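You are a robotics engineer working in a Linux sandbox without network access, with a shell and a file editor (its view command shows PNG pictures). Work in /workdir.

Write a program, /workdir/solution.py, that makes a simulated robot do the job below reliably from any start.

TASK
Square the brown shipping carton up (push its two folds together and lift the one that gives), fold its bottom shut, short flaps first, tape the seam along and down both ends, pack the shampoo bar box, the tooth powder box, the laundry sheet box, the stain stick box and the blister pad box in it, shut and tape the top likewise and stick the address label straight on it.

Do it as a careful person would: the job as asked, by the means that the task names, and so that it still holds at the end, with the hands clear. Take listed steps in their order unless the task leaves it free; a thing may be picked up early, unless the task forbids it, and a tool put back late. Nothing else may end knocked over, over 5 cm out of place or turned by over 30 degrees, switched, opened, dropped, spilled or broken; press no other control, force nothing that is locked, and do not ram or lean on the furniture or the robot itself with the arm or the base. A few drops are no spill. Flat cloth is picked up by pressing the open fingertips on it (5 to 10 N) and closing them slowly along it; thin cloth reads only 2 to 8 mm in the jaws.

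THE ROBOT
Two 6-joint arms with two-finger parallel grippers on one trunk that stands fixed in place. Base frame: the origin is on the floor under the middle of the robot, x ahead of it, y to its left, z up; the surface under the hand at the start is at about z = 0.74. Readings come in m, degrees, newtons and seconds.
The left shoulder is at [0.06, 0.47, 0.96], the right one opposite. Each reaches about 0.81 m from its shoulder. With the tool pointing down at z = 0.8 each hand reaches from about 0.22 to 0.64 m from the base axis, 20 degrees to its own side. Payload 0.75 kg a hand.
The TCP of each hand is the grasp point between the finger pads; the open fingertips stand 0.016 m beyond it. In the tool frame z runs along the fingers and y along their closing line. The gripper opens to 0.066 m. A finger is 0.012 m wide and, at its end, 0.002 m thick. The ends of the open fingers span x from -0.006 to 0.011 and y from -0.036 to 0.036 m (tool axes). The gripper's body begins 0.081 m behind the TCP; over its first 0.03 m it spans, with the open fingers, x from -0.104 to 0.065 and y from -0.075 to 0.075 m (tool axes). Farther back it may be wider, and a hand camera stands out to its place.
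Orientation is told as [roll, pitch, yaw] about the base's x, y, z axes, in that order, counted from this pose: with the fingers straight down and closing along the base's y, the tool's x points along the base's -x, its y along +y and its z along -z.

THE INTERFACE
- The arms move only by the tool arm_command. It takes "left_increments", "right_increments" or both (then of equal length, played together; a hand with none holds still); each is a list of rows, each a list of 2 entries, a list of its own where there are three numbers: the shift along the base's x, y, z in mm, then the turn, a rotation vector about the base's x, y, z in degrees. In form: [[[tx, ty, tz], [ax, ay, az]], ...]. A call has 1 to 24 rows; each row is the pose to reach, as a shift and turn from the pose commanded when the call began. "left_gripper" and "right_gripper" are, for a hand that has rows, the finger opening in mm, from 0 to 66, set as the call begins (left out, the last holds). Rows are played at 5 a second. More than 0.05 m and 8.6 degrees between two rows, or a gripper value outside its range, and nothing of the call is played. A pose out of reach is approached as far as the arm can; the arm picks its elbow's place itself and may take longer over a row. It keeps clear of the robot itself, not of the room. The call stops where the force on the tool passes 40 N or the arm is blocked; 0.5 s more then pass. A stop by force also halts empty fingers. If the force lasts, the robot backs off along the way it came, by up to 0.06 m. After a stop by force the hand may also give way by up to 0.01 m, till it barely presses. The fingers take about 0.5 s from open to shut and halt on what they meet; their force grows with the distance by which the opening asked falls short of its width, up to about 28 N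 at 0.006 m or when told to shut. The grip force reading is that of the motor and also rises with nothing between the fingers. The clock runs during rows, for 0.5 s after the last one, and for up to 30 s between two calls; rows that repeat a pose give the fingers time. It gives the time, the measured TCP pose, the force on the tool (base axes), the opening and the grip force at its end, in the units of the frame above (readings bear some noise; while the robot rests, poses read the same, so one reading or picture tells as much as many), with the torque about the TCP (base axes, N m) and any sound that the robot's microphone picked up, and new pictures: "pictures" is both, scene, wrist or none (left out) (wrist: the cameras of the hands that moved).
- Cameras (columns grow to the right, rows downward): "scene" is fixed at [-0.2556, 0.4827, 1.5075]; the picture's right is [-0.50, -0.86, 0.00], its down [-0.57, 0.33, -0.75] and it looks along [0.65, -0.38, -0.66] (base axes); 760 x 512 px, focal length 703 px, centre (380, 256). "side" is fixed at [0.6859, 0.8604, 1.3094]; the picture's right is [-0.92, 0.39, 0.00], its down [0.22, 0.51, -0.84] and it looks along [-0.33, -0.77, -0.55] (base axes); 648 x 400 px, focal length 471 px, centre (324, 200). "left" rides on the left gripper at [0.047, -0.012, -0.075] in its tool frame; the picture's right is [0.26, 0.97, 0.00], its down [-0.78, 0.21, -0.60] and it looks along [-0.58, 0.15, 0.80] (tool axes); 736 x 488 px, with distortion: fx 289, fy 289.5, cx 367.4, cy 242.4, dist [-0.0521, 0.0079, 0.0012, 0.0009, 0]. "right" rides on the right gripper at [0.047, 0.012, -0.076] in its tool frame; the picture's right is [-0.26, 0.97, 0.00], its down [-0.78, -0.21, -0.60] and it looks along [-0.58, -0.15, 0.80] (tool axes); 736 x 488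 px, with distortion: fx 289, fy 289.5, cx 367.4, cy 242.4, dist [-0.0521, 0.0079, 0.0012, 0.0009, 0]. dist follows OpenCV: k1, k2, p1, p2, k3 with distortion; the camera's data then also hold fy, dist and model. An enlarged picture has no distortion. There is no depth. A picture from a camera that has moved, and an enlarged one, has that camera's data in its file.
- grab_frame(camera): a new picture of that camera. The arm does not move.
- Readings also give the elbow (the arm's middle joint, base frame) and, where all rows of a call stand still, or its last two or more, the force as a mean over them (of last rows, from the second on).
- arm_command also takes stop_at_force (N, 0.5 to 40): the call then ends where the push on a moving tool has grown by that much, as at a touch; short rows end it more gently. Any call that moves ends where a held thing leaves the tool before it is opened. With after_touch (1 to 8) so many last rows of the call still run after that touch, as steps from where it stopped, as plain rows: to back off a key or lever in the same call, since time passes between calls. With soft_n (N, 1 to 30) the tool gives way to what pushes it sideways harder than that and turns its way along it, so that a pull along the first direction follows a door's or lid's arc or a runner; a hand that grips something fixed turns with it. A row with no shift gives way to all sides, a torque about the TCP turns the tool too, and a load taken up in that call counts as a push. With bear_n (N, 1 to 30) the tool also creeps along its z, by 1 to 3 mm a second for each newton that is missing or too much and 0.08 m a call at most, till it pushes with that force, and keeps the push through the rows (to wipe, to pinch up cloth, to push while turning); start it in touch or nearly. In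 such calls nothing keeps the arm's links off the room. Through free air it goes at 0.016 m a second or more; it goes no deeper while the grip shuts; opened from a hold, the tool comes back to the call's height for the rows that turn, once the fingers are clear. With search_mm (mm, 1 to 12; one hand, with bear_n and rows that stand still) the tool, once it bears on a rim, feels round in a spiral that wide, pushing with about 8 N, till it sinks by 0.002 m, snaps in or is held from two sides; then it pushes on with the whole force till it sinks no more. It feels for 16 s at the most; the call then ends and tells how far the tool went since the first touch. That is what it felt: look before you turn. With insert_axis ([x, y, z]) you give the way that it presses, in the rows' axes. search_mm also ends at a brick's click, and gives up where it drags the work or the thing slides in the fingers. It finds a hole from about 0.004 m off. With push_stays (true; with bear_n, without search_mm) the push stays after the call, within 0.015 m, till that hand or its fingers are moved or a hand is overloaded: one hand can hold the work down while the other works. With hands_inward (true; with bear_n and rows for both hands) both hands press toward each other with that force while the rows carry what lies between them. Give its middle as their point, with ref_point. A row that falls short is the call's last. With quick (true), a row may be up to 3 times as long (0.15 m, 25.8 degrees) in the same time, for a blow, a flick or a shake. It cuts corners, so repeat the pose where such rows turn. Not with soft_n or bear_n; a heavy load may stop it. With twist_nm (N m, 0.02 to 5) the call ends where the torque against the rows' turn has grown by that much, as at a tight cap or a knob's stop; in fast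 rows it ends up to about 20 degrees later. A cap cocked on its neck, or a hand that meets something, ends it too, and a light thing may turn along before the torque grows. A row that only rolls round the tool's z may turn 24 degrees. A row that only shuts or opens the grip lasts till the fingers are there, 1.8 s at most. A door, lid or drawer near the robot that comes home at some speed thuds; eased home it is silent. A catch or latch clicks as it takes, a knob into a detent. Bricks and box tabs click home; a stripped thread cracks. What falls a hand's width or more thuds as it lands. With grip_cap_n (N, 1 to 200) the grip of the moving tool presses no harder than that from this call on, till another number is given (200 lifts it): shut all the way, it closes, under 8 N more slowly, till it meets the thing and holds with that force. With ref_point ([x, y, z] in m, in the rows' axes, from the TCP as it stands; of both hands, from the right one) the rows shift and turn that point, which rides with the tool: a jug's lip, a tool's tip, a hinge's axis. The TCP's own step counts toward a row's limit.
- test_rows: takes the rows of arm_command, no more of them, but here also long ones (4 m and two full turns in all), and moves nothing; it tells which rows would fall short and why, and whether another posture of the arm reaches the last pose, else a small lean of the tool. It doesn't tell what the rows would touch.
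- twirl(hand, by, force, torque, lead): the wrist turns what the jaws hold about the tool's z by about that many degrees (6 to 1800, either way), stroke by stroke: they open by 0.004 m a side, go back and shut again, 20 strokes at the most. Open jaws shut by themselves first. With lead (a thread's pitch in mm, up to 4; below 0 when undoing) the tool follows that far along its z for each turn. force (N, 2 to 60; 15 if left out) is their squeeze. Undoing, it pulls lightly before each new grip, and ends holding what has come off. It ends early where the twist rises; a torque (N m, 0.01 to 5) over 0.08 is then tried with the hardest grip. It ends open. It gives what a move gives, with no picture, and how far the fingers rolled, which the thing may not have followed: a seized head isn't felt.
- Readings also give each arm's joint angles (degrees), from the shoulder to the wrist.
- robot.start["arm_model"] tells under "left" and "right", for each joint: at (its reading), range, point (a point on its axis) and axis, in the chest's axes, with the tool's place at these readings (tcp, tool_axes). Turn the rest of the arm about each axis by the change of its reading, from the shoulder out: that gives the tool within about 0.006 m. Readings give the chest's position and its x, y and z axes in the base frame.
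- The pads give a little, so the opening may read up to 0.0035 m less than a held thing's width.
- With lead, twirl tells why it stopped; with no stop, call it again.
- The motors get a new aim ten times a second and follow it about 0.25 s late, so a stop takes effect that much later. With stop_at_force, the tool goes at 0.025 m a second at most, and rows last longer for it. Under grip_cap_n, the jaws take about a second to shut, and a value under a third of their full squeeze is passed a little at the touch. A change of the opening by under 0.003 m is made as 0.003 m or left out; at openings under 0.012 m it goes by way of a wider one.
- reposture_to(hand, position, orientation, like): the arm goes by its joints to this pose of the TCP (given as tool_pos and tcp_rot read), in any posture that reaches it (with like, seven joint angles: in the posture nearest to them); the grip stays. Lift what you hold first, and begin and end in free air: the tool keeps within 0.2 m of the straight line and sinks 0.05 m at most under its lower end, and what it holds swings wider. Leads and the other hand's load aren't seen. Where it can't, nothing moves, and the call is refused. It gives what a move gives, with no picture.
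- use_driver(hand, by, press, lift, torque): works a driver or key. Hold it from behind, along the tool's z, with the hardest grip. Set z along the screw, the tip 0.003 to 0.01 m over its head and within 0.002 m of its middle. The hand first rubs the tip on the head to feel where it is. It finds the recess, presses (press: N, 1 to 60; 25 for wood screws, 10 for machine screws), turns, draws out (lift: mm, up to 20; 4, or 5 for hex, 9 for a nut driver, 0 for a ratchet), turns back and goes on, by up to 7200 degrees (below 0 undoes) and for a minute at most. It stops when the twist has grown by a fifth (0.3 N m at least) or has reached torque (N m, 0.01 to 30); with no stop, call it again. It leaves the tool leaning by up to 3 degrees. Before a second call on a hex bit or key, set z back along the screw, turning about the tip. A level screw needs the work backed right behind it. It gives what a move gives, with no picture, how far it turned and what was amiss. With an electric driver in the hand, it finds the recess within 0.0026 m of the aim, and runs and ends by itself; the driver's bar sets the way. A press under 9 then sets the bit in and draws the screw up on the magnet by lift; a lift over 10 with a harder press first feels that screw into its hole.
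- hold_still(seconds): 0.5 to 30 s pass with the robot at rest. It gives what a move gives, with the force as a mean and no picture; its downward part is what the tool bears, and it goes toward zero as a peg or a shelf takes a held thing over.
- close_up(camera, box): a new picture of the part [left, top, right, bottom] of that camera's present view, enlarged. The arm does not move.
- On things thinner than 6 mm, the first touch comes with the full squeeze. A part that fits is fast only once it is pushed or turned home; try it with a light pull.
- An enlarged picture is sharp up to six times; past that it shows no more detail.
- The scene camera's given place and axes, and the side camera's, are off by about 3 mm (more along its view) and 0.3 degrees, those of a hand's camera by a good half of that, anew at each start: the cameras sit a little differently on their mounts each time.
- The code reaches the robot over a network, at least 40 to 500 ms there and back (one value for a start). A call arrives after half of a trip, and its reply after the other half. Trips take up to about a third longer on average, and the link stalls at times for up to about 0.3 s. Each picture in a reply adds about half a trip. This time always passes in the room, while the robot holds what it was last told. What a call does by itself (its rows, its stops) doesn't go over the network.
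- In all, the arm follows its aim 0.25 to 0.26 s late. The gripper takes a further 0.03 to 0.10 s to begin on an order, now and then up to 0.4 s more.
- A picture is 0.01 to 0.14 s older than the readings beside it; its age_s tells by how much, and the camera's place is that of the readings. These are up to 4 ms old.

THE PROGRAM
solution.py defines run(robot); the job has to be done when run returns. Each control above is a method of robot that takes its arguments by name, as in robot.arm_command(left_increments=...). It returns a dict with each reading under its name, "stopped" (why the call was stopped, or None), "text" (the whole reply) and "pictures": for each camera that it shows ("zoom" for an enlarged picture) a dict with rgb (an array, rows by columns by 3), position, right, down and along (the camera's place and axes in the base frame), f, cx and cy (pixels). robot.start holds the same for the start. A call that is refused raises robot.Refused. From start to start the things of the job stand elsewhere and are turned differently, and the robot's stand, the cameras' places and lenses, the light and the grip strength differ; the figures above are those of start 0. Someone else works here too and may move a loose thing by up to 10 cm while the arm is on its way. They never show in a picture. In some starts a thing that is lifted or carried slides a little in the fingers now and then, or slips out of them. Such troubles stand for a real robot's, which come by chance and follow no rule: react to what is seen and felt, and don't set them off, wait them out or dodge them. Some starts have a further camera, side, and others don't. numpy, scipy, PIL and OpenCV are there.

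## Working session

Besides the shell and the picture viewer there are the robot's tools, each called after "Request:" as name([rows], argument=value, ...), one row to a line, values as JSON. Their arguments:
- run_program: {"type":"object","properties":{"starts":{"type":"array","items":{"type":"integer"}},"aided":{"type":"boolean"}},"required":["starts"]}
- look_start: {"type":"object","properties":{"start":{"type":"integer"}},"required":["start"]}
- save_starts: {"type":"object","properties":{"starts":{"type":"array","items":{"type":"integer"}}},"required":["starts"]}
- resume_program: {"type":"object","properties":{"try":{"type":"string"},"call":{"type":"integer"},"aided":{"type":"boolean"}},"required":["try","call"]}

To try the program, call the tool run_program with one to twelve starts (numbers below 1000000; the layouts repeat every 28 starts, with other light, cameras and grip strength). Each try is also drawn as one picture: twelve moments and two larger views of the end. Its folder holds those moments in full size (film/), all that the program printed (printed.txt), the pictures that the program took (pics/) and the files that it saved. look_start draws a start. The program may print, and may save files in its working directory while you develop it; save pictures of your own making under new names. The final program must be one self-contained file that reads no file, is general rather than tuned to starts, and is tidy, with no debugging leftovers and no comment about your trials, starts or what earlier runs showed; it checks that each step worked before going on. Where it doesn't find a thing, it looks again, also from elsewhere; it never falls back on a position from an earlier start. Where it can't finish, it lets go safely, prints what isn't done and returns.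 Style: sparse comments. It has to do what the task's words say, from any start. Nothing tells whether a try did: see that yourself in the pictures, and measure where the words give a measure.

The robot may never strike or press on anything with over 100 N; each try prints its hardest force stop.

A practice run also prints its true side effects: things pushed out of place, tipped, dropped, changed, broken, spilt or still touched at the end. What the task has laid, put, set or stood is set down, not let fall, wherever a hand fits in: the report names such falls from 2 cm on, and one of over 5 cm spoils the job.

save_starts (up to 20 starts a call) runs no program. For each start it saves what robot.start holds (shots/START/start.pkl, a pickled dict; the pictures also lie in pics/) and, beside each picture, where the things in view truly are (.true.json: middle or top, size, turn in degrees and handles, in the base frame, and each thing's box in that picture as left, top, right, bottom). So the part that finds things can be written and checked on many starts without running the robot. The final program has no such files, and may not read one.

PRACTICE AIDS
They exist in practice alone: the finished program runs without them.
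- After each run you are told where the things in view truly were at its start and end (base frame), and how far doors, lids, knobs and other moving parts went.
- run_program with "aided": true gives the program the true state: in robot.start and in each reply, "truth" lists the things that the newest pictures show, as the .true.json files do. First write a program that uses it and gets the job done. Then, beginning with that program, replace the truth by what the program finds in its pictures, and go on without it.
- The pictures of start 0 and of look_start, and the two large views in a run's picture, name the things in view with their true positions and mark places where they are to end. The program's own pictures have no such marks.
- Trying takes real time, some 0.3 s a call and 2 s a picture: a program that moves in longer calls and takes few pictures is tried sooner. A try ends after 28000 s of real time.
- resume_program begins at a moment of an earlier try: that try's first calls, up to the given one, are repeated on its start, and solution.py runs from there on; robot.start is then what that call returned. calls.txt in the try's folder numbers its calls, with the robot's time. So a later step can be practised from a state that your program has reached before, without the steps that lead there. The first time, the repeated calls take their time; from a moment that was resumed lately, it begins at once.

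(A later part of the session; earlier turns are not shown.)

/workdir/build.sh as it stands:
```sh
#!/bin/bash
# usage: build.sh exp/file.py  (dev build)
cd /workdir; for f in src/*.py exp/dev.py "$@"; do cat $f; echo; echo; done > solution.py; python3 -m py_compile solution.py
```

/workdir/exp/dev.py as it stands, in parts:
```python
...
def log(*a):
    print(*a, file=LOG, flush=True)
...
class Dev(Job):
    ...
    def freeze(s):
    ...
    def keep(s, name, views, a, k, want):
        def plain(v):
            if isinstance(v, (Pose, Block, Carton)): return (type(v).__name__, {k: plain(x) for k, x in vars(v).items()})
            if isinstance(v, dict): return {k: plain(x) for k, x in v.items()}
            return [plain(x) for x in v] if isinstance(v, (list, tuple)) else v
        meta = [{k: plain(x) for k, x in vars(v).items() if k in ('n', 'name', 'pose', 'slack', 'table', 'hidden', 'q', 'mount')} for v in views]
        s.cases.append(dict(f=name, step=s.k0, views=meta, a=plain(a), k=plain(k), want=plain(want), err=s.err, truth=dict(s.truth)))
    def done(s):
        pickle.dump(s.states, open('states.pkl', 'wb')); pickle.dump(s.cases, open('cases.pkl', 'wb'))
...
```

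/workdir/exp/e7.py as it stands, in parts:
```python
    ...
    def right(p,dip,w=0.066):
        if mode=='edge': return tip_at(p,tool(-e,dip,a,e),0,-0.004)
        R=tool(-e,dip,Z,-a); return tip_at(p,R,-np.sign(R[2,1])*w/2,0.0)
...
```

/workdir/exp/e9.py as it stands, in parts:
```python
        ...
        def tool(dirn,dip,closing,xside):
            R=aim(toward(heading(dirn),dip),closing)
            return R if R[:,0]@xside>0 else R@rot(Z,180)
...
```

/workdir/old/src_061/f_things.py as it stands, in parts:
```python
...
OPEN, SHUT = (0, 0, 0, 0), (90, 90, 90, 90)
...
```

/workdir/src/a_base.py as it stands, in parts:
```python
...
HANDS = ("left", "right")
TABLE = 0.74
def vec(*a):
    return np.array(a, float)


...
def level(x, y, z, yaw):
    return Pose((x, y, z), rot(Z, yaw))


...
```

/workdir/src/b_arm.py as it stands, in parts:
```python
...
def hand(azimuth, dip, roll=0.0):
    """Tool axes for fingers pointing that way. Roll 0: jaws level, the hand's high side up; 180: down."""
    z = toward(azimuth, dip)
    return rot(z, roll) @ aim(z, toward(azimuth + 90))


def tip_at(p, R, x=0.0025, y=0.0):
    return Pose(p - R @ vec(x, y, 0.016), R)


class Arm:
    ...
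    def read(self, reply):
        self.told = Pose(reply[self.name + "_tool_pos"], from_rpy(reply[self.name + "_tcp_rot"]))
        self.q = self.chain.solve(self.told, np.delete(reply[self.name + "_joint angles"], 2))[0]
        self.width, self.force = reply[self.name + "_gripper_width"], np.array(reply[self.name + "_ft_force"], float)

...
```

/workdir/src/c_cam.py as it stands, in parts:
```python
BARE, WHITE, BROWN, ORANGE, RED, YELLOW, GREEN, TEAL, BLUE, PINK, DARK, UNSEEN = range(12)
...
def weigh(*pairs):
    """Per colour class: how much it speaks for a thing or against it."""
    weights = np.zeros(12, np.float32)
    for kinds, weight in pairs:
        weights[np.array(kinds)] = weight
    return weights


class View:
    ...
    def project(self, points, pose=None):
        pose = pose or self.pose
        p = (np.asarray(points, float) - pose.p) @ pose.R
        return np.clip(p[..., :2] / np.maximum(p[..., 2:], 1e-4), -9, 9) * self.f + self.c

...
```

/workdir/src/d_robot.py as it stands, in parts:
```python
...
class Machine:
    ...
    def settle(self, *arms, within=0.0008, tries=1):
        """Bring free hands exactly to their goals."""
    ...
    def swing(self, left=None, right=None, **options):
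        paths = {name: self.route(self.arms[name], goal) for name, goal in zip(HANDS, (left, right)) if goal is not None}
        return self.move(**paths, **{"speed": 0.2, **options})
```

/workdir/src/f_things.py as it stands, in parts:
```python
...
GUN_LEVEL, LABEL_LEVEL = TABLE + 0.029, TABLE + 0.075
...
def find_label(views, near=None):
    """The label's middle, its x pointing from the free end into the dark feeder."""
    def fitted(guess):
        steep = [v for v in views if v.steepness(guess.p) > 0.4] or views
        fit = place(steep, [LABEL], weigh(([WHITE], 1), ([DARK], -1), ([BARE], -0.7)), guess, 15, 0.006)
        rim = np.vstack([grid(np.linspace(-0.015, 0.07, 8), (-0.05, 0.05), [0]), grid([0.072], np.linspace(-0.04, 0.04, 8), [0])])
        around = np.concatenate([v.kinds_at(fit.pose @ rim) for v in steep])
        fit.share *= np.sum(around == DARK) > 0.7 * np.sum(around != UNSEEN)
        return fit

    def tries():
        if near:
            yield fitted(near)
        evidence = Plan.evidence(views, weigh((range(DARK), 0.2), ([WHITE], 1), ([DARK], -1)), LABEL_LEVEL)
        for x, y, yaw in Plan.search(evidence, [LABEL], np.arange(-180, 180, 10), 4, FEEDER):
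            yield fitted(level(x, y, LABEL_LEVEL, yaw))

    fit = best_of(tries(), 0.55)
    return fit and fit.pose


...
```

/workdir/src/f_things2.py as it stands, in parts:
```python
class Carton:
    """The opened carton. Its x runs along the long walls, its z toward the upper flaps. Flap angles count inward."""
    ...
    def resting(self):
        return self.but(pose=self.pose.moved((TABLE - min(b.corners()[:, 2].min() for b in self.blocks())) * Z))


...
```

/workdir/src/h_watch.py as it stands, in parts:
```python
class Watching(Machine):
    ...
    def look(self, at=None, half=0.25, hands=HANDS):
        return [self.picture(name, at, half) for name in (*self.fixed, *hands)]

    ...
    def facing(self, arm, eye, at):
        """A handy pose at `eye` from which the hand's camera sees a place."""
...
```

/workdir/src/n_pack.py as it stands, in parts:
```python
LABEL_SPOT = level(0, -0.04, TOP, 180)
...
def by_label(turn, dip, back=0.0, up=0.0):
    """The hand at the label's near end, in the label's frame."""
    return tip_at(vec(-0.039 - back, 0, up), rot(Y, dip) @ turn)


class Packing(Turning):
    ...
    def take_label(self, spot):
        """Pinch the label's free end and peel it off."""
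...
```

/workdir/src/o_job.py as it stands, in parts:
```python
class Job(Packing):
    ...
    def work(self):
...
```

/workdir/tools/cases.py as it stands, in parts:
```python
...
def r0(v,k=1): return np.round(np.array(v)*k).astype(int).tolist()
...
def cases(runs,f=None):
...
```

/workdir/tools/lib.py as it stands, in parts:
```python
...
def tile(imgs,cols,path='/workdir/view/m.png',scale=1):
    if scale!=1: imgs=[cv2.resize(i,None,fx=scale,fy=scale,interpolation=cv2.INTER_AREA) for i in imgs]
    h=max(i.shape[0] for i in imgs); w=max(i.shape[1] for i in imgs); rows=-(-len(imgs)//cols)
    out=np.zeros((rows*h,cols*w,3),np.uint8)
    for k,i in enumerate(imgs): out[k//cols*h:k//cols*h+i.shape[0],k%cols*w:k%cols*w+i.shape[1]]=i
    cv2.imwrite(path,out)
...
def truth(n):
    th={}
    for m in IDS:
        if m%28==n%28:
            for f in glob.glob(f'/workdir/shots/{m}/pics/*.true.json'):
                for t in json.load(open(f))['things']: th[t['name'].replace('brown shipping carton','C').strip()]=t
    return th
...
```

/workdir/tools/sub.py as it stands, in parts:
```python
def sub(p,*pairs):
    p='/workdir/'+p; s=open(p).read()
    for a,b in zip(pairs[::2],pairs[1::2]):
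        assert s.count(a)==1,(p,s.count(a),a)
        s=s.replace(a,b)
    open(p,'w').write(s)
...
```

View /workdir/view/m.png

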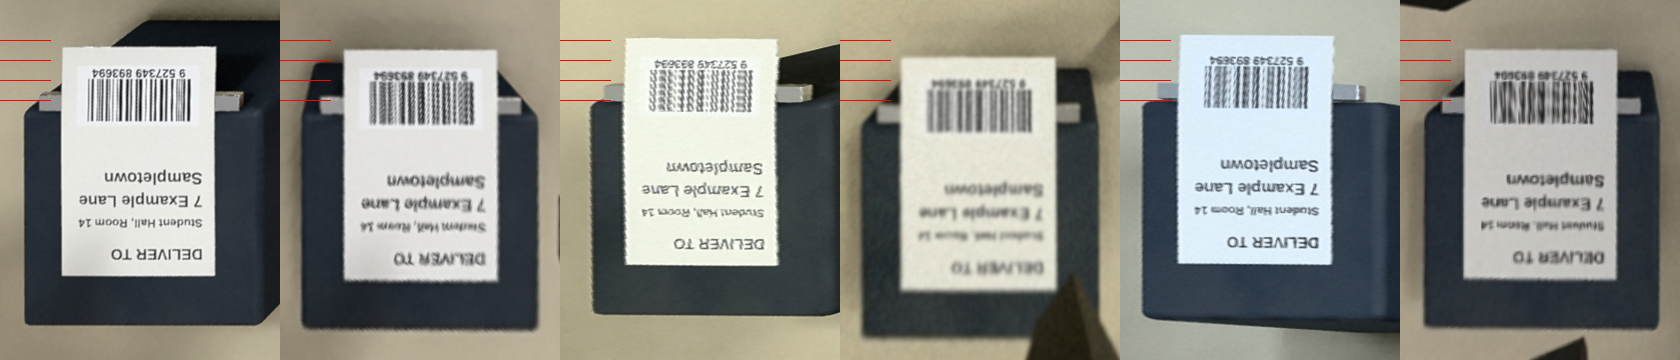

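```bash
cd /workdir; python - <<'EOF'
import re
exec(open('tools/sub.py').read())
EOF
cat tools/sub.py
cat > exp/label.py <<'EOF'
class Lab(Dev):
    def shot(s, tag, at, half=0.05, hands=('right',)):
        vs = s.look(at, half, hands); t = s.truth.get('address label')
        log('SHOT', tag, [v.n for v in vs], t and {k: t[k] for k in t if k not in ('name', 'box')}, s.robot.age.get('address label'))
        s.keep(tag, vs, (s.right.pose,), {}, None)
    def move(s, left=None, right=None, **k):
        if k.get('grip') == {'right': 0}: s.shot('open', s.right.tip)
        r = super().move(left, right, **k)
        if k.get('grip') == {'right': 0}: s.shot('shut', s.right.tip)
        return r
    def trial(s):
        s.carton = Carton(level(0.38, 0.02, TABLE, -90), upper=SHUT, lower=SHUT).resting()
        spot = s.carton.pose @ LABEL_SPOT
        s.take_label(spot); s.shot('up', s.right.tip, 0.12)
        at = lambda back, up, dip: spot @ by_label(s.label_turn, dip, back, up)
        dab = lambda u, up=0.0: spot @ tip_at(vec(-u, 0, up), hand(180, 47, 180), -0.0025)
        s.swing(dab(-0.1, 0.07), at(-0.018, 0.1, 20), grip={"left": 50}, speed=0.12)
        s.settle(s.right); s.shot('hover', spot.p + 0.05 * Z, 0.12, HANDS)
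        s.move(right=at(-0.018, 0.06, 20)); s.swing(s.facing(s.left, spot.p + (0, 0.1, 0.17), spot.p + 0.04 * Z), grip={"left": 66}, rest=1)
        s.shot('low', spot.p + 0.03 * Z, 0.12, HANDS)
    def steps(s):
        return super().steps()[:2] + [('label', s.trial)]
def run(robot):
    d = Lab(robot)
    try: d.work()
    except Exception: log(traceback.format_exc()); print('CRASH')
    finally: d.states[d.robot.n] = d.freeze(); d.done()
EOF
python - <<'EOF'
import re
p='/workdir/src/f_things.py'; s=open(p).read()
s=s.replace('''weigh(([WHITE], 1), ([DARK], -1), ([BARE], -0.7)), guess, 15, 0.006)''','''weigh(([WHITE], 1), (feeder, -1), ([BARE], -0.7)), guess, 15, 0.006)''')
s=s.replace('''fit.share *= np.sum(around == DARK) > 0.7''','''fit.share *= np.isin(around, feeder).sum() > 0.7''')
s=s.replace('''weigh((range(DARK), 0.2), ([WHITE], 1), ([DARK], -1)), LABEL_LEVEL)''','''weigh((range(DARK), 0.2), ([WHITE], 1), (feeder, -1)), LABEL_LEVEL)''')
s=s.replace('''into the dark feeder."""
''','''into the dark blue feeder."""
    feeder = [DARK, BLUE]

''')
open(p,'w').write(s)
EOF
python tools/cases.py find_label 65 64 63; ./build.sh exp/label.py
```

```text
def sub(p,*pairs):
    p='/workdir/'+p; s=open(p).read()
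    for a,b in zip(pairs[::2],pairs[1::2]):
        assert s.count(a)==1,(p,s.count(a),a)
        s=s.replace(a,b)
    open(p,'w').write(s)
def between(p,a,b,new):
    p='/workdir/'+p; s=open(p).read(); i=s.index(a); j=s.index(b,i) if b else len(s)
    open(p,'w').write(s[:i]+new+s[j:])
065/40#3 s1  6 [-10, -5, 0]/-2
065/40#103 s24  3 [-8, -5, 0]/-2Traceback (most recent call last):
  File "/workdir/tools/cases.py", line 53, in <module>
    for c in cases([int(r) if r.isdigit() else (int(r.split('/')[0]),r.split('/')[1]) for r in sys.argv[2:]],f):
             ~~~~~^^^^^^^^^^^^^^^^^^^^^^^^^^^^^^^^^^^^^^^^^^^^^^^^^^^^^^^^^^^^^^^^^^^^^^^^^^^^^^^^^^^^^^^^^^^^^
  File "/workdir/tools/cases.py", line 16, in cases
    for i,c in enumerate(pickle.load(open(d+'/cases.pkl','rb'))):
                         ~~~~~~~~~~~^^^^^^^^^^^^^^^^^^^^^^^^^^^
EOFError: Ran out of input
```

```bash
cd /workdir; python tools/cases.py find_label 65; ls -la runs/064*/cases.pkl runs/063*/cases.pkl 2>/dev/null | awk '{print $5,$9}' | head -30; ./build.sh exp/label.py
```

```text
065/40#3 s1  6 [-10, -5, 0]/-2
065/40#103 s24  3 [-8, -5, 0]/-2
find_label 22 median 2.6 p90 6.6 9s
88454 runs/063_start12/cases.pkl
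75835 runs/063_start14/cases.pkl
135424 runs/063_start19/cases.pkl
61041 runs/063_start2/cases.pkl
91192 runs/063_start24/cases.pkl
90180 runs/063_start3/cases.pkl
215222 runs/064_start28/cases.pkl
214884 runs/064_start29/cases.pkl
215452 runs/064_start30/cases.pkl
196700 runs/064_start32/cases.pkl
255319 runs/064_start33/cases.pkl
213364 runs/064_start34/cases.pkl
197546 runs/064_start35/cases.pkl
131123 runs/064_start37/cases.pkl
131144 runs/064_start38/cases.pkl
196673 runs/064_start41/cases.pkl
151752 runs/064_start47/cases.pkl
131103 runs/064_start49/cases.pkl
```

Request:
run_program(starts=[43,48,40], aided=true)

```text
start 43: the program ran to its end; ended at 76 s after 60 calls; force stops 0; side effects: wj label is still touched; picture: runs/067_start43/film.png
truly, at the start (base frame, m): brown shipping carton middle [0.436, 0.22, 0.742], turned -89.0 degrees; shampoo bar box middle [0.632, 0.487, 0.757], turned -11.0 degrees; brown shipping carton inside top [0.392, 0.219, 0.828], turned -89.0 degrees; tooth powder box middle [0.495, 0.569, 0.758], turned 104.0 degrees; laundry sheet box middle [0.376, 0.466, 0.755], turned 158.0 degrees; stain stick box middle [0.647, 0.147, 0.756], turned 90.0 degrees; blister pad box middle [0.704, 0.355, 0.753], turned 129.0 degrees; address label middle [0.682, -0.309, 0.815], turned -81.0 degrees; brown shipping carton back bottom flap middle [0.345, 0.048, 0.752], turned to 0.0 degrees (shut 90.0, open 0.0); brown shipping carton back wall middle [0.439, 0.05, 0.752], turned to 178.0 degrees (shut 90.0, open 0.0); brown shipping carton front bottom flap middle [0.342, 0.218, 0.742], turned to 0.0 degrees (shut 90.0, open 0.0); red tape gun middle [0.465, -0.184, 0.769], turned 7.0 degrees; brown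 shipping carton back top flap middle [0.533, 0.051, 0.752], turned to 0.0 degrees (shut 90.0, open 0.0); brown shipping carton left bottom flap middle [0.346, 0.254, 0.749], turned to 0.0 degrees (shut 90.0, open 0.0); brown shipping carton left wall middle [0.436, 0.255, 0.749], turned to 2.0 degrees (shut 90.0, open 0.0); brown shipping carton left top flap middle [0.526, 0.256, 0.749], turned to 0.0 degrees (shut 90.0, open 0.0)
truly, at the end (base frame, m): brown shipping carton middle [0.436, 0.22, 0.742], turned -89.0 degrees; shampoo bar box middle [0.632, 0.487, 0.757], turned -11.0 degrees; brown shipping carton inside top [0.392, 0.219, 0.828], turned -89.0 degrees; tooth powder box middle [0.495, 0.569, 0.758], turned 104.0 degrees; laundry sheet box middle [0.376, 0.466, 0.755], turned 158.0 degrees; stain stick box middle [0.647, 0.147, 0.756], turned 90.0 degrees; blister pad box middle [0.704, 0.355, 0.753], turned 129.0 degrees; address label middle [0.349, 0.03, 0.88], turned 0.0 degrees; brown shipping carton right bottom flap middle [0.349, 0.013, 0.745], turned to -0.0 degrees (shut 90.0, open 0.0); brown shipping carton back bottom flap middle [0.345, 0.048, 0.752], turned to 0.0 degrees (shut 90.0, open 0.0); brown shipping carton back wall middle [0.439, 0.05, 0.752], turned to 178.0 degrees (shut 90.0, open 0.0); brown shipping carton back top flap middle [0.533, 0.051, 0.752], turned to 0.0 degrees (shut 90.0, open 0.0); red tape gun middle [0.465, -0.184, 0.769], turned 7.0 degrees; brown shipping carton front bottom flap middle [0.342, 0.218, 0.742], turned to 0.0 degrees (shut 90.0, open 0.0); brown shipping carton left bottom flap middle [0.346, 0.254, 0.749], turned to 0.0 degrees (shut 90.0, open 0.0); brown shipping carton left wall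 middle [0.436, 0.255, 0.749], turned to 2.0 degrees (shut 90.0, open 0.0)
truly, parts that move: brown shipping carton back bottom flap turns from 90 (shut) to 0 (open) degrees: 0 at the start, 0 to 0 on the way, 0 at the end; brown shipping carton back wall turns from 90 (shut) to 0 (open) degrees: 178 at the start, 178 to 178 on the way, 178 at the end; brown shipping carton front bottom flap turns from 90 (shut) to 0 (open) degrees: 0 at the start, 0 to 0 on the way, 0 at the end; brown shipping carton back top flap turns from 90 (shut) to 0 (open) degrees: 0 at the start, 0 to 0 on the way, 0 at the end; brown shipping carton left bottom flap turns from 90 (shut) to 0 (open) degrees: 0 at the start, 0 to 0 on the way, 0 at the end; brown shipping carton left wall turns from 90 (shut) to 0 (open) degrees: 2 at the start, 2 to 2 on the way, 2 at the end; brown shipping carton left top flap turns from 90 (shut) to 0 (open) degrees: 0 at the start, 0 to 0 on the way, 0 at the end; brown shipping carton front top flap turns from 90 (shut) to 0 (open) degrees: 0 at the start, 0 to 0 on the way, 0 at the end

start 48: the program ran to its end; ended at 65 s after 60 calls; force stops 0; side effects: wj label is still touched; picture: runs/067_start48/film.png
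truly, at the start (base frame, m): brown shipping carton middle [0.445, 0.155, 0.742], turned -79.0 degrees; shampoo bar box middle [0.383, 0.395, 0.757], turned 177.0 degrees; brown shipping carton inside top [0.401, 0.146, 0.828], turned -79.0 degrees; tooth powder box middle [0.276, 0.374, 0.758], turned 128.0 degrees; laundry sheet box middle [0.403, 0.503, 0.755], turned 143.0 degrees; stain stick box middle [0.683, 0.212, 0.756], turned 96.0 degrees; blister pad box middle [0.617, 0.356, 0.753], turned -146.0 degrees; address label middle [0.39, -0.39, 0.815], turned -116.0 degrees; brown shipping carton back bottom flap middle [0.386, -0.031, 0.752], turned to 0.0 degrees (shut 90.0, open 0.0); brown shipping carton front bottom flap middle [0.353, 0.136, 0.742], turned to 0.0 degrees (shut 90.0, open 0.0); brown shipping carton left bottom flap middle [0.35, 0.171, 0.749], turned to 0.0 degrees (shut 90.0, open 0.0); brown shipping carton back wall middle [0.478, -0.012, 0.752], turned to 178.0 degrees (shut 90.0, open 0.0); brown shipping carton left wall middle [0.438, 0.189, 0.749], turned to 2.0 degrees (shut 90.0, open 0.0); brown shipping carton back top flap middle [0.57, 0.007, 0.752], turned to 0.0 degrees (shut 90.0, open 0.0); brown shipping carton front top flap middle [0.537, 0.173, 0.742], turned to 0.0 degrees (shut 90.0, open 0.0); brown shipping carton left top flap middle [0.526, 0.207, 0.749], turned to 0.0 degrees (shut 90.0, open 0.0)
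truly, at the end (base frame, m): brown shipping carton middle [0.445, 0.155, 0.742], turned -79.0 degrees; shampoo bar box middle [0.383, 0.395, 0.757], turned 177.0 degrees; brown shipping carton inside top [0.401, 0.146, 0.828], turned -79.0 degrees; tooth powder box middle [0.276, 0.374, 0.758], turned 128.0 degrees; laundry sheet box middle [0.403, 0.503, 0.755], turned 143.0 degrees; stain stick box middle [0.683, 0.212, 0.756], turned 96.0 degrees; blister pad box middle [0.617, 0.356, 0.753], turned -146.0 degrees; address label middle [0.331, 0.033, 0.882], turned 10.0 degrees; brown shipping carton back bottom flap middle [0.386, -0.031, 0.752], turned to 0.0 degrees (shut 90.0, open 0.0); brown shipping carton back wall middle [0.478, -0.012, 0.752], turned to 178.0 degrees (shut 90.0, open 0.0); brown shipping carton front bottom flap middle [0.353, 0.136, 0.742], turned to 0.0 degrees (shut 90.0, open 0.0); brown shipping carton left bottom flap middle [0.35, 0.171, 0.749], turned to 0.0 degrees (shut 90.0, open 0.0); brown shipping carton left wall middle [0.438, 0.189, 0.749], turned to 2.0 degrees (shut 90.0, open 0.0); brown shipping carton back top flap middle [0.57, 0.007, 0.752], turned to 0.0 degrees (shut 90.0, open 0.0); brown shipping carton front top flap middle [0.537, 0.173, 0.742], turned to 0.0 degrees (shut 90.0, open 0.0); brown shipping carton left top flap middle [0.526, 0.207, 0.749], turned to 0.0 degrees (shut 90.0, open 0.0)
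truly, parts that move: brown shipping carton back bottom flap turns from 90 (shut) to 0 (open) degrees: 0 at the start, 0 to 0 on the way, 0 at the end; brown shipping carton front bottom flap turns from 90 (shut) to 0 (open) degrees: 0 at the start, 0 to 0 on the way, 0 at the end; brown shipping carton left bottom flap turns from 90 (shut) to 0 (open) degrees: 0 at the start, 0 to 0 on the way, 0 at the end; brown shipping carton back wall turns from 90 (shut) to 0 (open) degrees: 178 at the start, 178 to 178 on the way, 178 at the end; brown shipping carton left wall turns from 90 (shut) to 0 (open) degrees: 2 at the start, 2 to 2 on the way, 2 at the end; brown shipping carton back top flap turns from 90 (shut) to 0 (open) degrees: 0 at the start, 0 to 0 on the way, 0 at the end; brown shipping carton front top flap turns from 90 (shut) to 0 (open) degrees: 0 at the start, 0 to 0 on the way, 0 at the end; brown shipping carton left top flap turns from 90 (shut) to 0 (open) degrees: 0 at the start, 0 to 0 on the way, 0 at the end

start 40: the program ran to its end; ended at 66 s after 59 calls; force stops 0; side effects: wj label is still touched; picture: runs/067_start40/film.png
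truly, at the start (base frame, m): brown shipping carton middle [0.463, 0.098, 0.742], turned -92.0 degrees; shampoo bar box middle [0.571, 0.346, 0.757], turned -37.0 degrees; brown shipping carton inside top [0.418, 0.1, 0.828], turned -92.0 degrees; tooth powder box middle [0.416, 0.4, 0.758], turned -170.0 degrees; laundry sheet box middle [0.71, 0.352, 0.755], turned 110.0 degrees; stain stick box middle [0.655, 0.18, 0.756], turned 49.0 degrees; blister pad box middle [0.606, 0.454, 0.753], turned -45.0 degrees; address label middle [0.613, -0.43, 0.815], turned -90.0 degrees; brown shipping carton left bottom flap middle [0.375, 0.137, 0.749], turned to 0.0 degrees (shut 90.0, open 0.0); brown shipping carton left wall middle [0.464, 0.133, 0.749], turned to 2.0 degrees (shut 90.0, open 0.0); brown shipping carton front bottom flap middle [0.369, 0.102, 0.742], turned to 0.0 degrees (shut 90.0, open 0.0); brown shipping carton back bottom flap middle [0.362, -0.068, 0.752], turned to 0.0 degrees (shut 90.0, open 0.0); brown shipping carton left top flap middle [0.554, 0.129, 0.749], turned to 0.0 degrees (shut 90.0, open 0.0); brown shipping carton back wall middle [0.456, -0.072, 0.752], turned to 178.0 degrees (shut 90.0, open 0.0); brown shipping carton front top flap middle [0.557, 0.094, 0.742], turned to 0.0 degrees (shut 90.0, open 0.0); brown shipping carton back top flap middle [0.55, -0.076, 0.752], turned to 0.0 degrees (shut 90.0, open 0.0)
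truly, at the end (base frame, m): brown shipping carton middle [0.463, 0.098, 0.742], turned -92.0 degrees; shampoo bar box middle [0.571, 0.346, 0.757], turned -37.0 degrees; brown shipping carton inside top [0.418, 0.1, 0.828], turned -92.0 degrees; tooth powder box middle [0.416, 0.4, 0.758], turned -170.0 degrees; laundry sheet box middle [0.71, 0.352, 0.755], turned 110.0 degrees; stain stick box middle [0.655, 0.18, 0.756], turned 49.0 degrees; blister pad box middle [0.606, 0.454, 0.753], turned -45.0 degrees; address label middle [0.34, 0.03, 0.878], turned 1.0 degrees; brown shipping carton back bottom flap middle [0.362, -0.068, 0.752], turned to 0.0 degrees (shut 90.0, open 0.0); brown shipping carton right bottom flap middle [0.364, -0.103, 0.745], turned to -0.0 degrees (shut 90.0, open 0.0); brown shipping carton back wall middle [0.456, -0.072, 0.752], turned to 178.0 degrees (shut 90.0, open 0.0); brown shipping carton front bottom flap middle [0.369, 0.102, 0.742], turned to 0.0 degrees (shut 90.0, open 0.0); brown shipping carton left bottom flap middle [0.375, 0.137, 0.749], turned to 0.0 degrees (shut 90.0, open 0.0); brown shipping carton left wall middle [0.464, 0.133, 0.749], turned to 2.0 degrees (shut 90.0, open 0.0); brown shipping carton back top flap middle [0.55, -0.076, 0.752], turned to 0.0 degrees (shut 90.0, open 0.0); brown shipping carton front top flap middle [0.557, 0.094, 0.742], turned to 0.0 degrees (shut 90.0, open 0.0)
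truly, parts that move: brown shipping carton left bottom flap turns from 90 (shut) to 0 (open) degrees: 0 at the start, 0 to 0 on the way, 0 at the end; brown shipping carton left wall turns from 90 (shut) to 0 (open) degrees: 2 at the start, 2 to 2 on the way, 2 at the end; brown shipping carton front bottom flap turns from 90 (shut) to 0 (open) degrees: 0 at the start, 0 to 0 on the way, 0 at the end; brown shipping carton back bottom flap turns from 90 (shut) to 0 (open) degrees: 0 at the start, 0 to 0 on the way, 0 at the end; brown shipping carton left top flap turns from 90 (shut) to 0 (open) degrees: 0 at the start, 0 to 0 on the way, 0 at the end; brown shipping carton back wall turns from 90 (shut) to 0 (open) degrees: 178 at the start, 178 to 178 on the way, 178 at the end; brown shipping carton front top flap turns from 90 (shut) to 0 (open) degrees: 0 at the start, 0 to 0 on the way, 0 at the end; brown shipping carton back top flap turns from 90 (shut) to 0 (open) degrees: 0 at the start, 0 to 0 on the way, 0 at the end
```

```bash
cd /workdir; for s in 43 48 40; do grep -E "SHOT|see find_label" runs/067_start$s/log.txt | cut -c1-200; grep -A1 "SHOT open" runs/067_start$s/log.txt | tail -1 | cut -c1-150; done; cat > tools/t_lab2.py <<'EOF'
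__name__='x'
exec(open('/workdir/tools/cases.py').read())
ims=[]
for c in cases([int(sys.argv[1])]):
    if c['f'] in sys.argv[2].split(','):
        for v in c['views']():
            if v.name in sys.argv[3].split(','):
                im=v.rgb[...,::-1].copy(); tool=c['a'][0]
                for p in ((0.0025,0,0.016),(0.0025,0,0)): cv2.circle(im,tuple(r0(v.project(tool@vec(*p)))),3,(0,0,255),-1)
                ims.append(cv2.resize(im,(480,320),interpolation=cv2.INTER_AREA))
tile(ims,int(sys.argv[4]))
EOF
python tools/t_lab2.py 67 open,shut scene,right 4
```

```text
  see find_label [672, -301, 815]/9 err [4.6, 2.1, 0.0]/1.0  0.3s
  see find_label [672, -301, 815]/9 err [4.0, 5.9, 0.0]/0.7  0.3s
SHOT open [36, 37, 38] {'centre': [0.682, -0.309, 0.815], 'size': [0.076, 0.114, 0.0], 'yaw': -81.0, 'tilt': 0, 'foot_top_z': [0.814, 0.816]} 38
SHOT shut [40, 41, 42] {'centre': [0.684, -0.309, 0.821], 'size': [0.076, 0.114, 0.0], 'yaw': -81.0, 'tilt': 0, 'foot_top_z': [0.815, 0.827]} 42
SHOT up [45, 46, 47] {'centre': [0.644, -0.313, 0.91], 'size': [0.076, 0.114, 0.0], 'yaw': -80.0, 'tilt': 35, 'foot_top_z': [0.881, 0.94]} 47
SHOT hover [51, 52, 53, 54] {'centre': [0.351, 0.03, 0.922], 'size': [0.076, 0.114, 0.0], 'yaw': -1.0, 'tilt': 35, 'foot_top_z': [0.892, 0.951]} 54
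SHOT low [57, 58, 59, 60] {'centre': [0.349, 0.03, 0.88], 'size': [0.076, 0.114, 0.0], 'yaw': 0.0, 'tilt': 35, 'foot_top_z': [0.85, 0.91]} 60
[39] take_label:18  | r [625 -304 830] d=[2.6 0.3 9.0] r=[0.5 -1.2 -0.5] F=[-15 -3 11] w=0.0 q=[24 43 103 -144 43 -114] # f=0/-0/0/0 c=2 C=[436 220 74
  see find_label [387, -388, 815]/-26 err [2.7, -0.0, 0.0]/0.5  0.3s
  see find_label [387, -388, 815]/-26 err [1.7, 0.0, 0.0]/0.4  0.1s
SHOT open [36, 37, 38] {'centre': [0.39, -0.39, 0.815], 'size': [0.076, 0.114, 0.0], 'yaw': -116.0, 'tilt': 0, 'foot_top_z': [0.814, 0.816]} 38
SHOT shut [40, 41, 42] {'centre': [0.391, -0.39, 0.818], 'size': [0.076, 0.114, 0.0], 'yaw': -116.0, 'tilt': 0, 'foot_top_z': [0.815, 0.821]} 42
SHOT up [45, 46, 47] {'centre': [0.353, -0.371, 0.907], 'size': [0.076, 0.114, 0.0], 'yaw': -115.0, 'tilt': 41, 'foot_top_z': [0.872, 0.942]} 47
SHOT hover [51, 52, 53, 54] {'centre': [0.332, 0.034, 0.923], 'size': [0.076, 0.114, 0.0], 'yaw': 10.0, 'tilt': 34, 'foot_top_z': [0.892, 0.954]} 54
SHOT low [57, 58, 59, 60] {'centre': [0.331, 0.033, 0.882], 'size': [0.076, 0.114, 0.0], 'yaw': 10.0, 'tilt': 35, 'foot_top_z': [0.851, 0.914]} 60
[39] take_label:18  | r [342 -365 825] d=[1.4 -0.1 2.6] r=[-0.1 -1.4 -0.6] F=[-7 -3 12] w=4.4 q=[56 26 140 -79 66 -105] # f=0/-0/0/0 c=2 C=[445 155 74
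  see find_label [610, -433, 815]/0 err [-9.6, -5.3, 0.0]/-1.5  0.4s
  see find_label [610, -433, 815]/0 err [-5.9, -4.2, 0.0]/-1.5  0.3s
SHOT open [36, 37, 38] {'centre': [0.613, -0.43, 0.815], 'size': [0.076, 0.114, 0.0], 'yaw': -90.0, 'tilt': 0, 'foot_top_z': [0.814, 0.816]} 38
SHOT shut [40, 41, 42] {'centre': [0.614, -0.43, 0.821], 'size': [0.076, 0.114, 0.0], 'yaw': -90.0, 'tilt': 0, 'foot_top_z': [0.815, 0.827]} 42
SHOT up [45, 46, 47] {'centre': [0.576, -0.429, 0.911], 'size': [0.076, 0.114, 0.0], 'yaw': -90.0, 'tilt': 35, 'foot_top_z': [0.881, 0.941]} 47
SHOT hover [50, 51, 52, 53] {'centre': [0.341, 0.03, 0.92], 'size': [0.076, 0.114, 0.0], 'yaw': 1.0, 'tilt': 35, 'foot_top_z': [0.89, 0.95]} 53
SHOT low [56, 57, 58, 59] {'centre': [0.34, 0.03, 0.878], 'size': [0.076, 0.114, 0.0], 'yaw': 1.0, 'tilt': 36, 'foot_top_z': [0.848, 0.908]} 59
[39] take_label:18  | r [554 -435 830] d=[3.4 1.4 9.0] r=[0.6 -1.6 0.1] F=[-13 0 14] w=0.1 q=[16 35 126 -155 52 -102] # f=0/-0/0/0 c=2 C=[463 98 742]/
```

View /workdir/view/m.png

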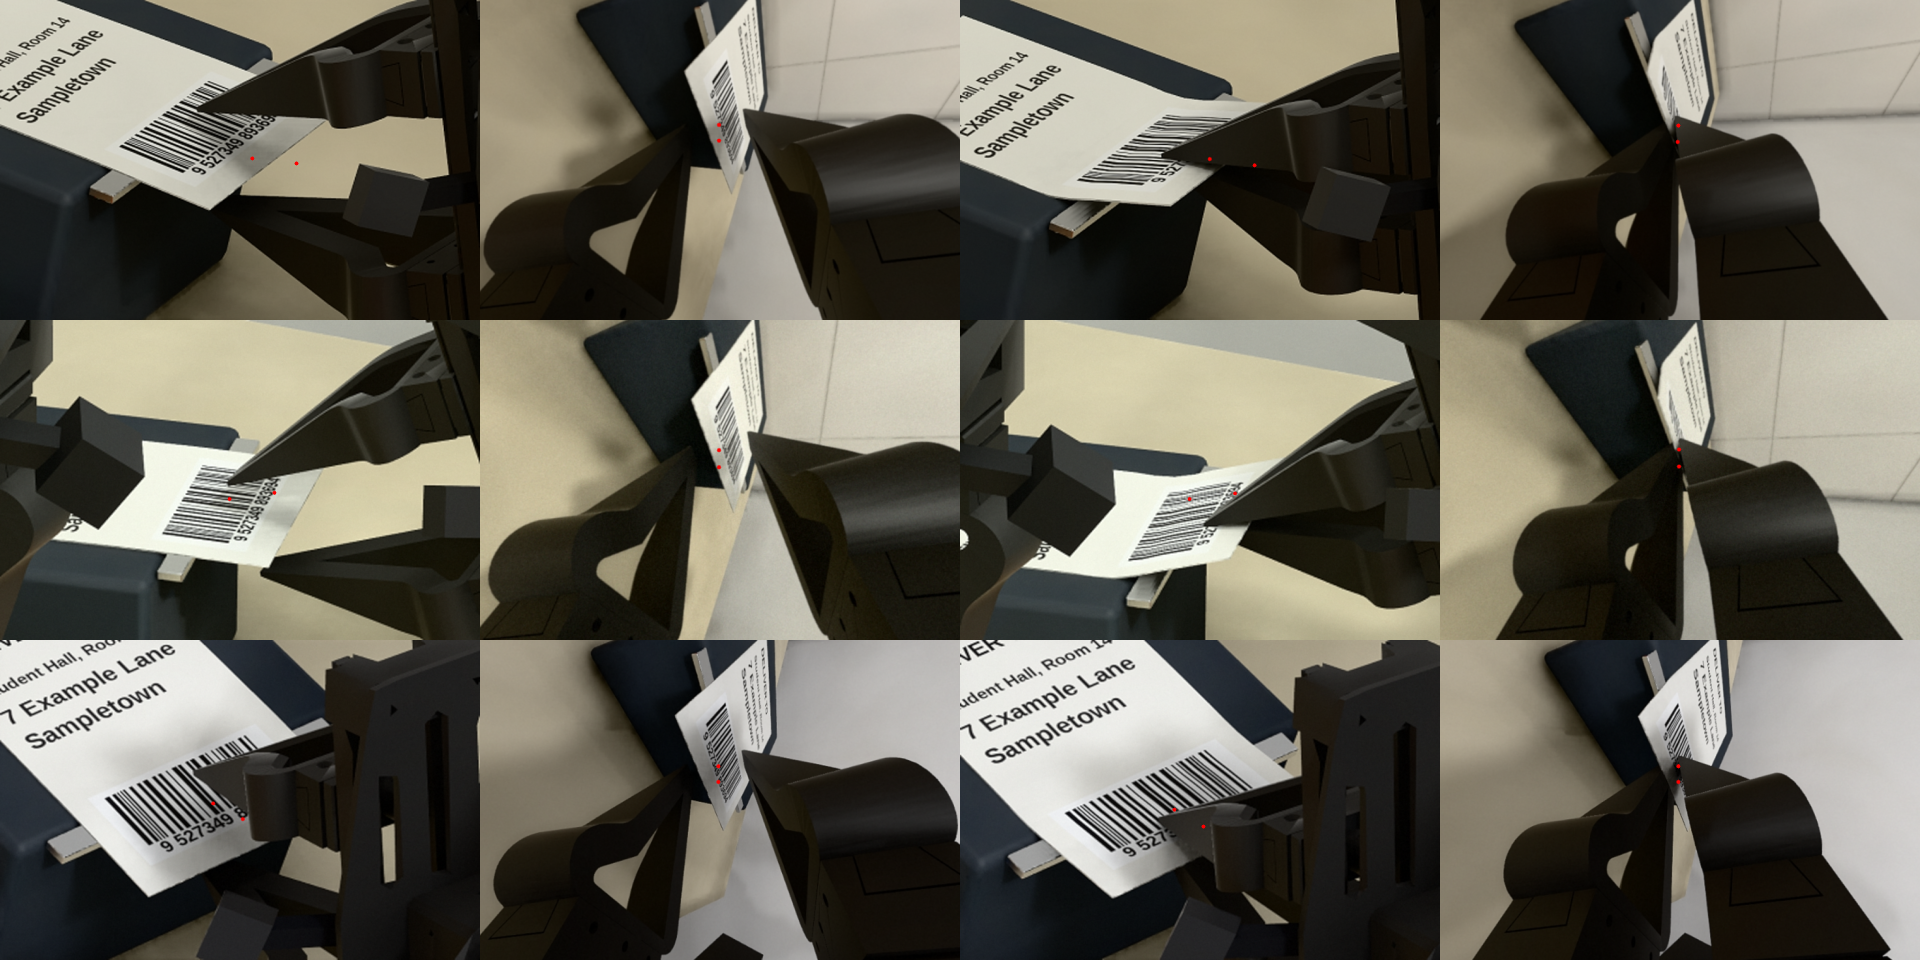

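```bash
cd /workdir; python tools/t_lab2.py 67 hover,low scene,left,right 6; python - <<'EOF'
import cv2
im=cv2.imread('/workdir/view/m.png'); cv2.imwrite('/workdir/view/m.png',cv2.resize(im,None,fx=0.68,fy=0.68,interpolation=cv2.INTER_AREA))
EOF
```

```text
(no output)
```

View /workdir/view/m.png

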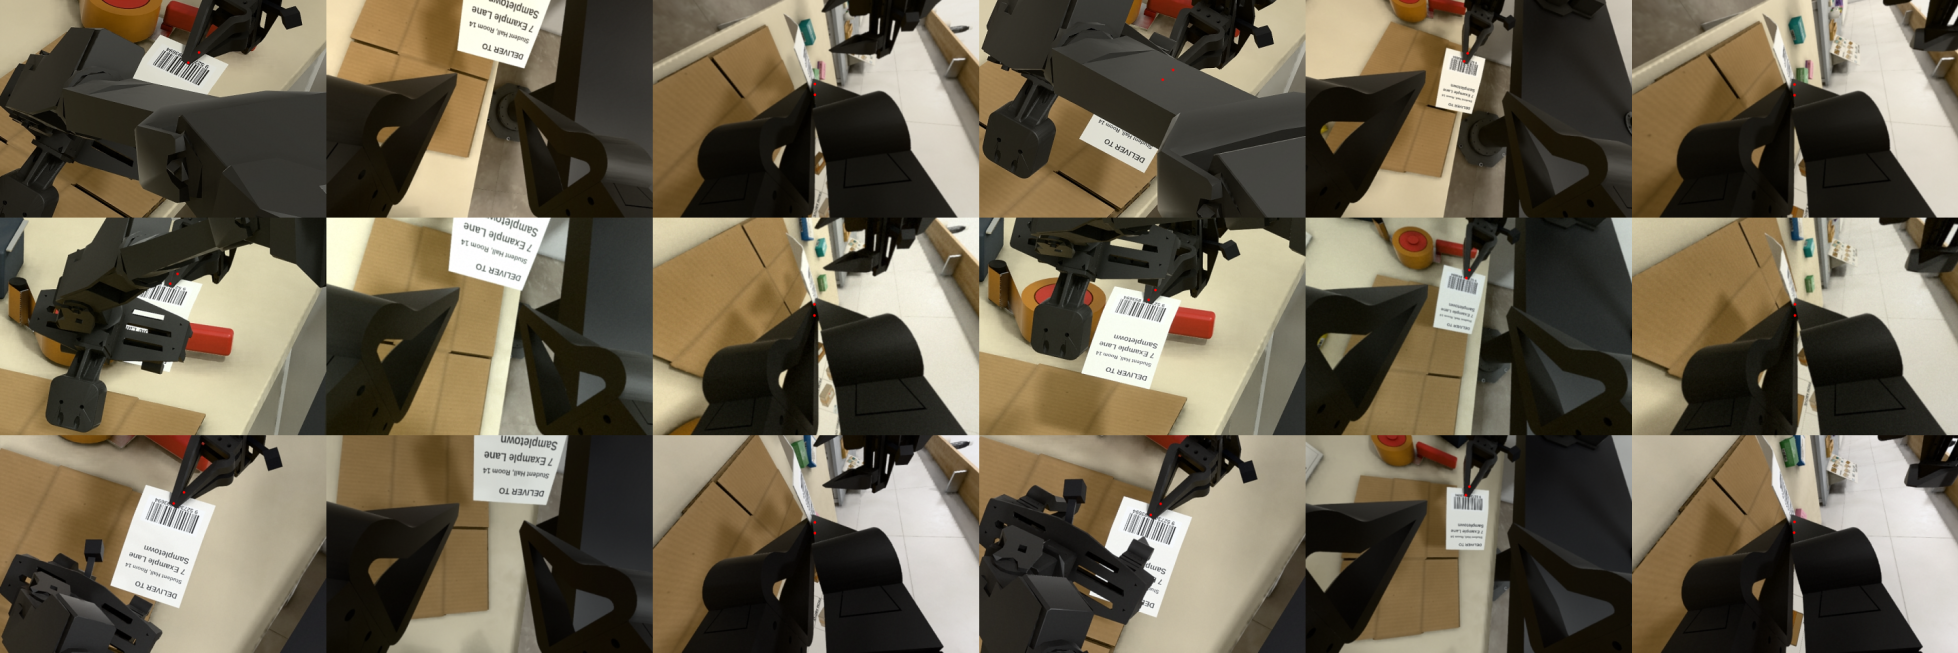

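View /workdir/start0/pics/000_scene.png

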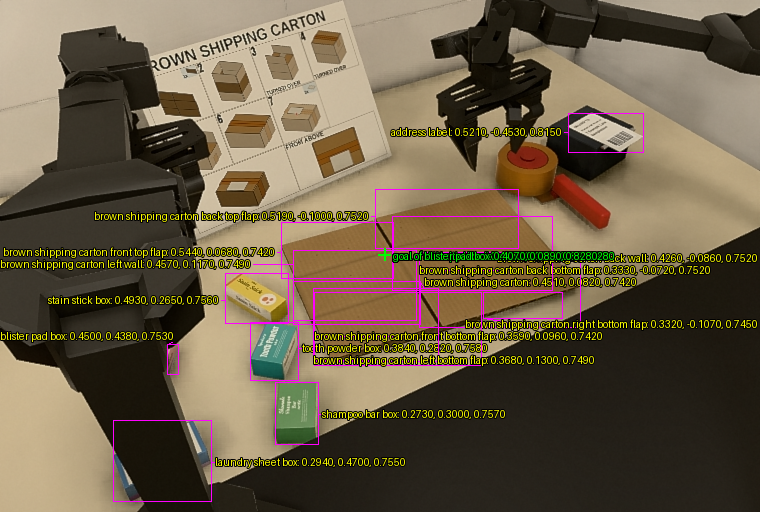

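```bash
cd /workdir; python - <<'EOF'
import cv2,glob
im=cv2.imread('/workdir/runs/065_start43/pics/763_right.png'); print(im.shape)
import numpy as np
c=sorted(glob.glob('/workdir/runs/067_start40/pics/*_right.png')); print(c[:12])
ims=[cv2.imread(p) for p in c[5:7]]
cv2.imwrite('/workdir/view/m.png',np.hstack(ims))
EOF
```

```text
(488, 736, 3)
['/workdir/runs/067_start40/pics/000_right.png', '/workdir/runs/067_start40/pics/007_right.png', '/workdir/runs/067_start40/pics/011_right.png', '/workdir/runs/067_start40/pics/014_right.png', '/workdir/runs/067_start40/pics/018_right.png', '/workdir/runs/067_start40/pics/025_right.png', '/workdir/runs/067_start40/pics/028_right.png', '/workdir/runs/067_start40/pics/033_right.png', '/workdir/runs/067_start40/pics/044_right.png', '/workdir/runs/067_start40/pics/049_right.png', '/workdir/runs/067_start40/pics/055_right.png', '/workdir/runs/067_start40/pics/062_right.png']
```

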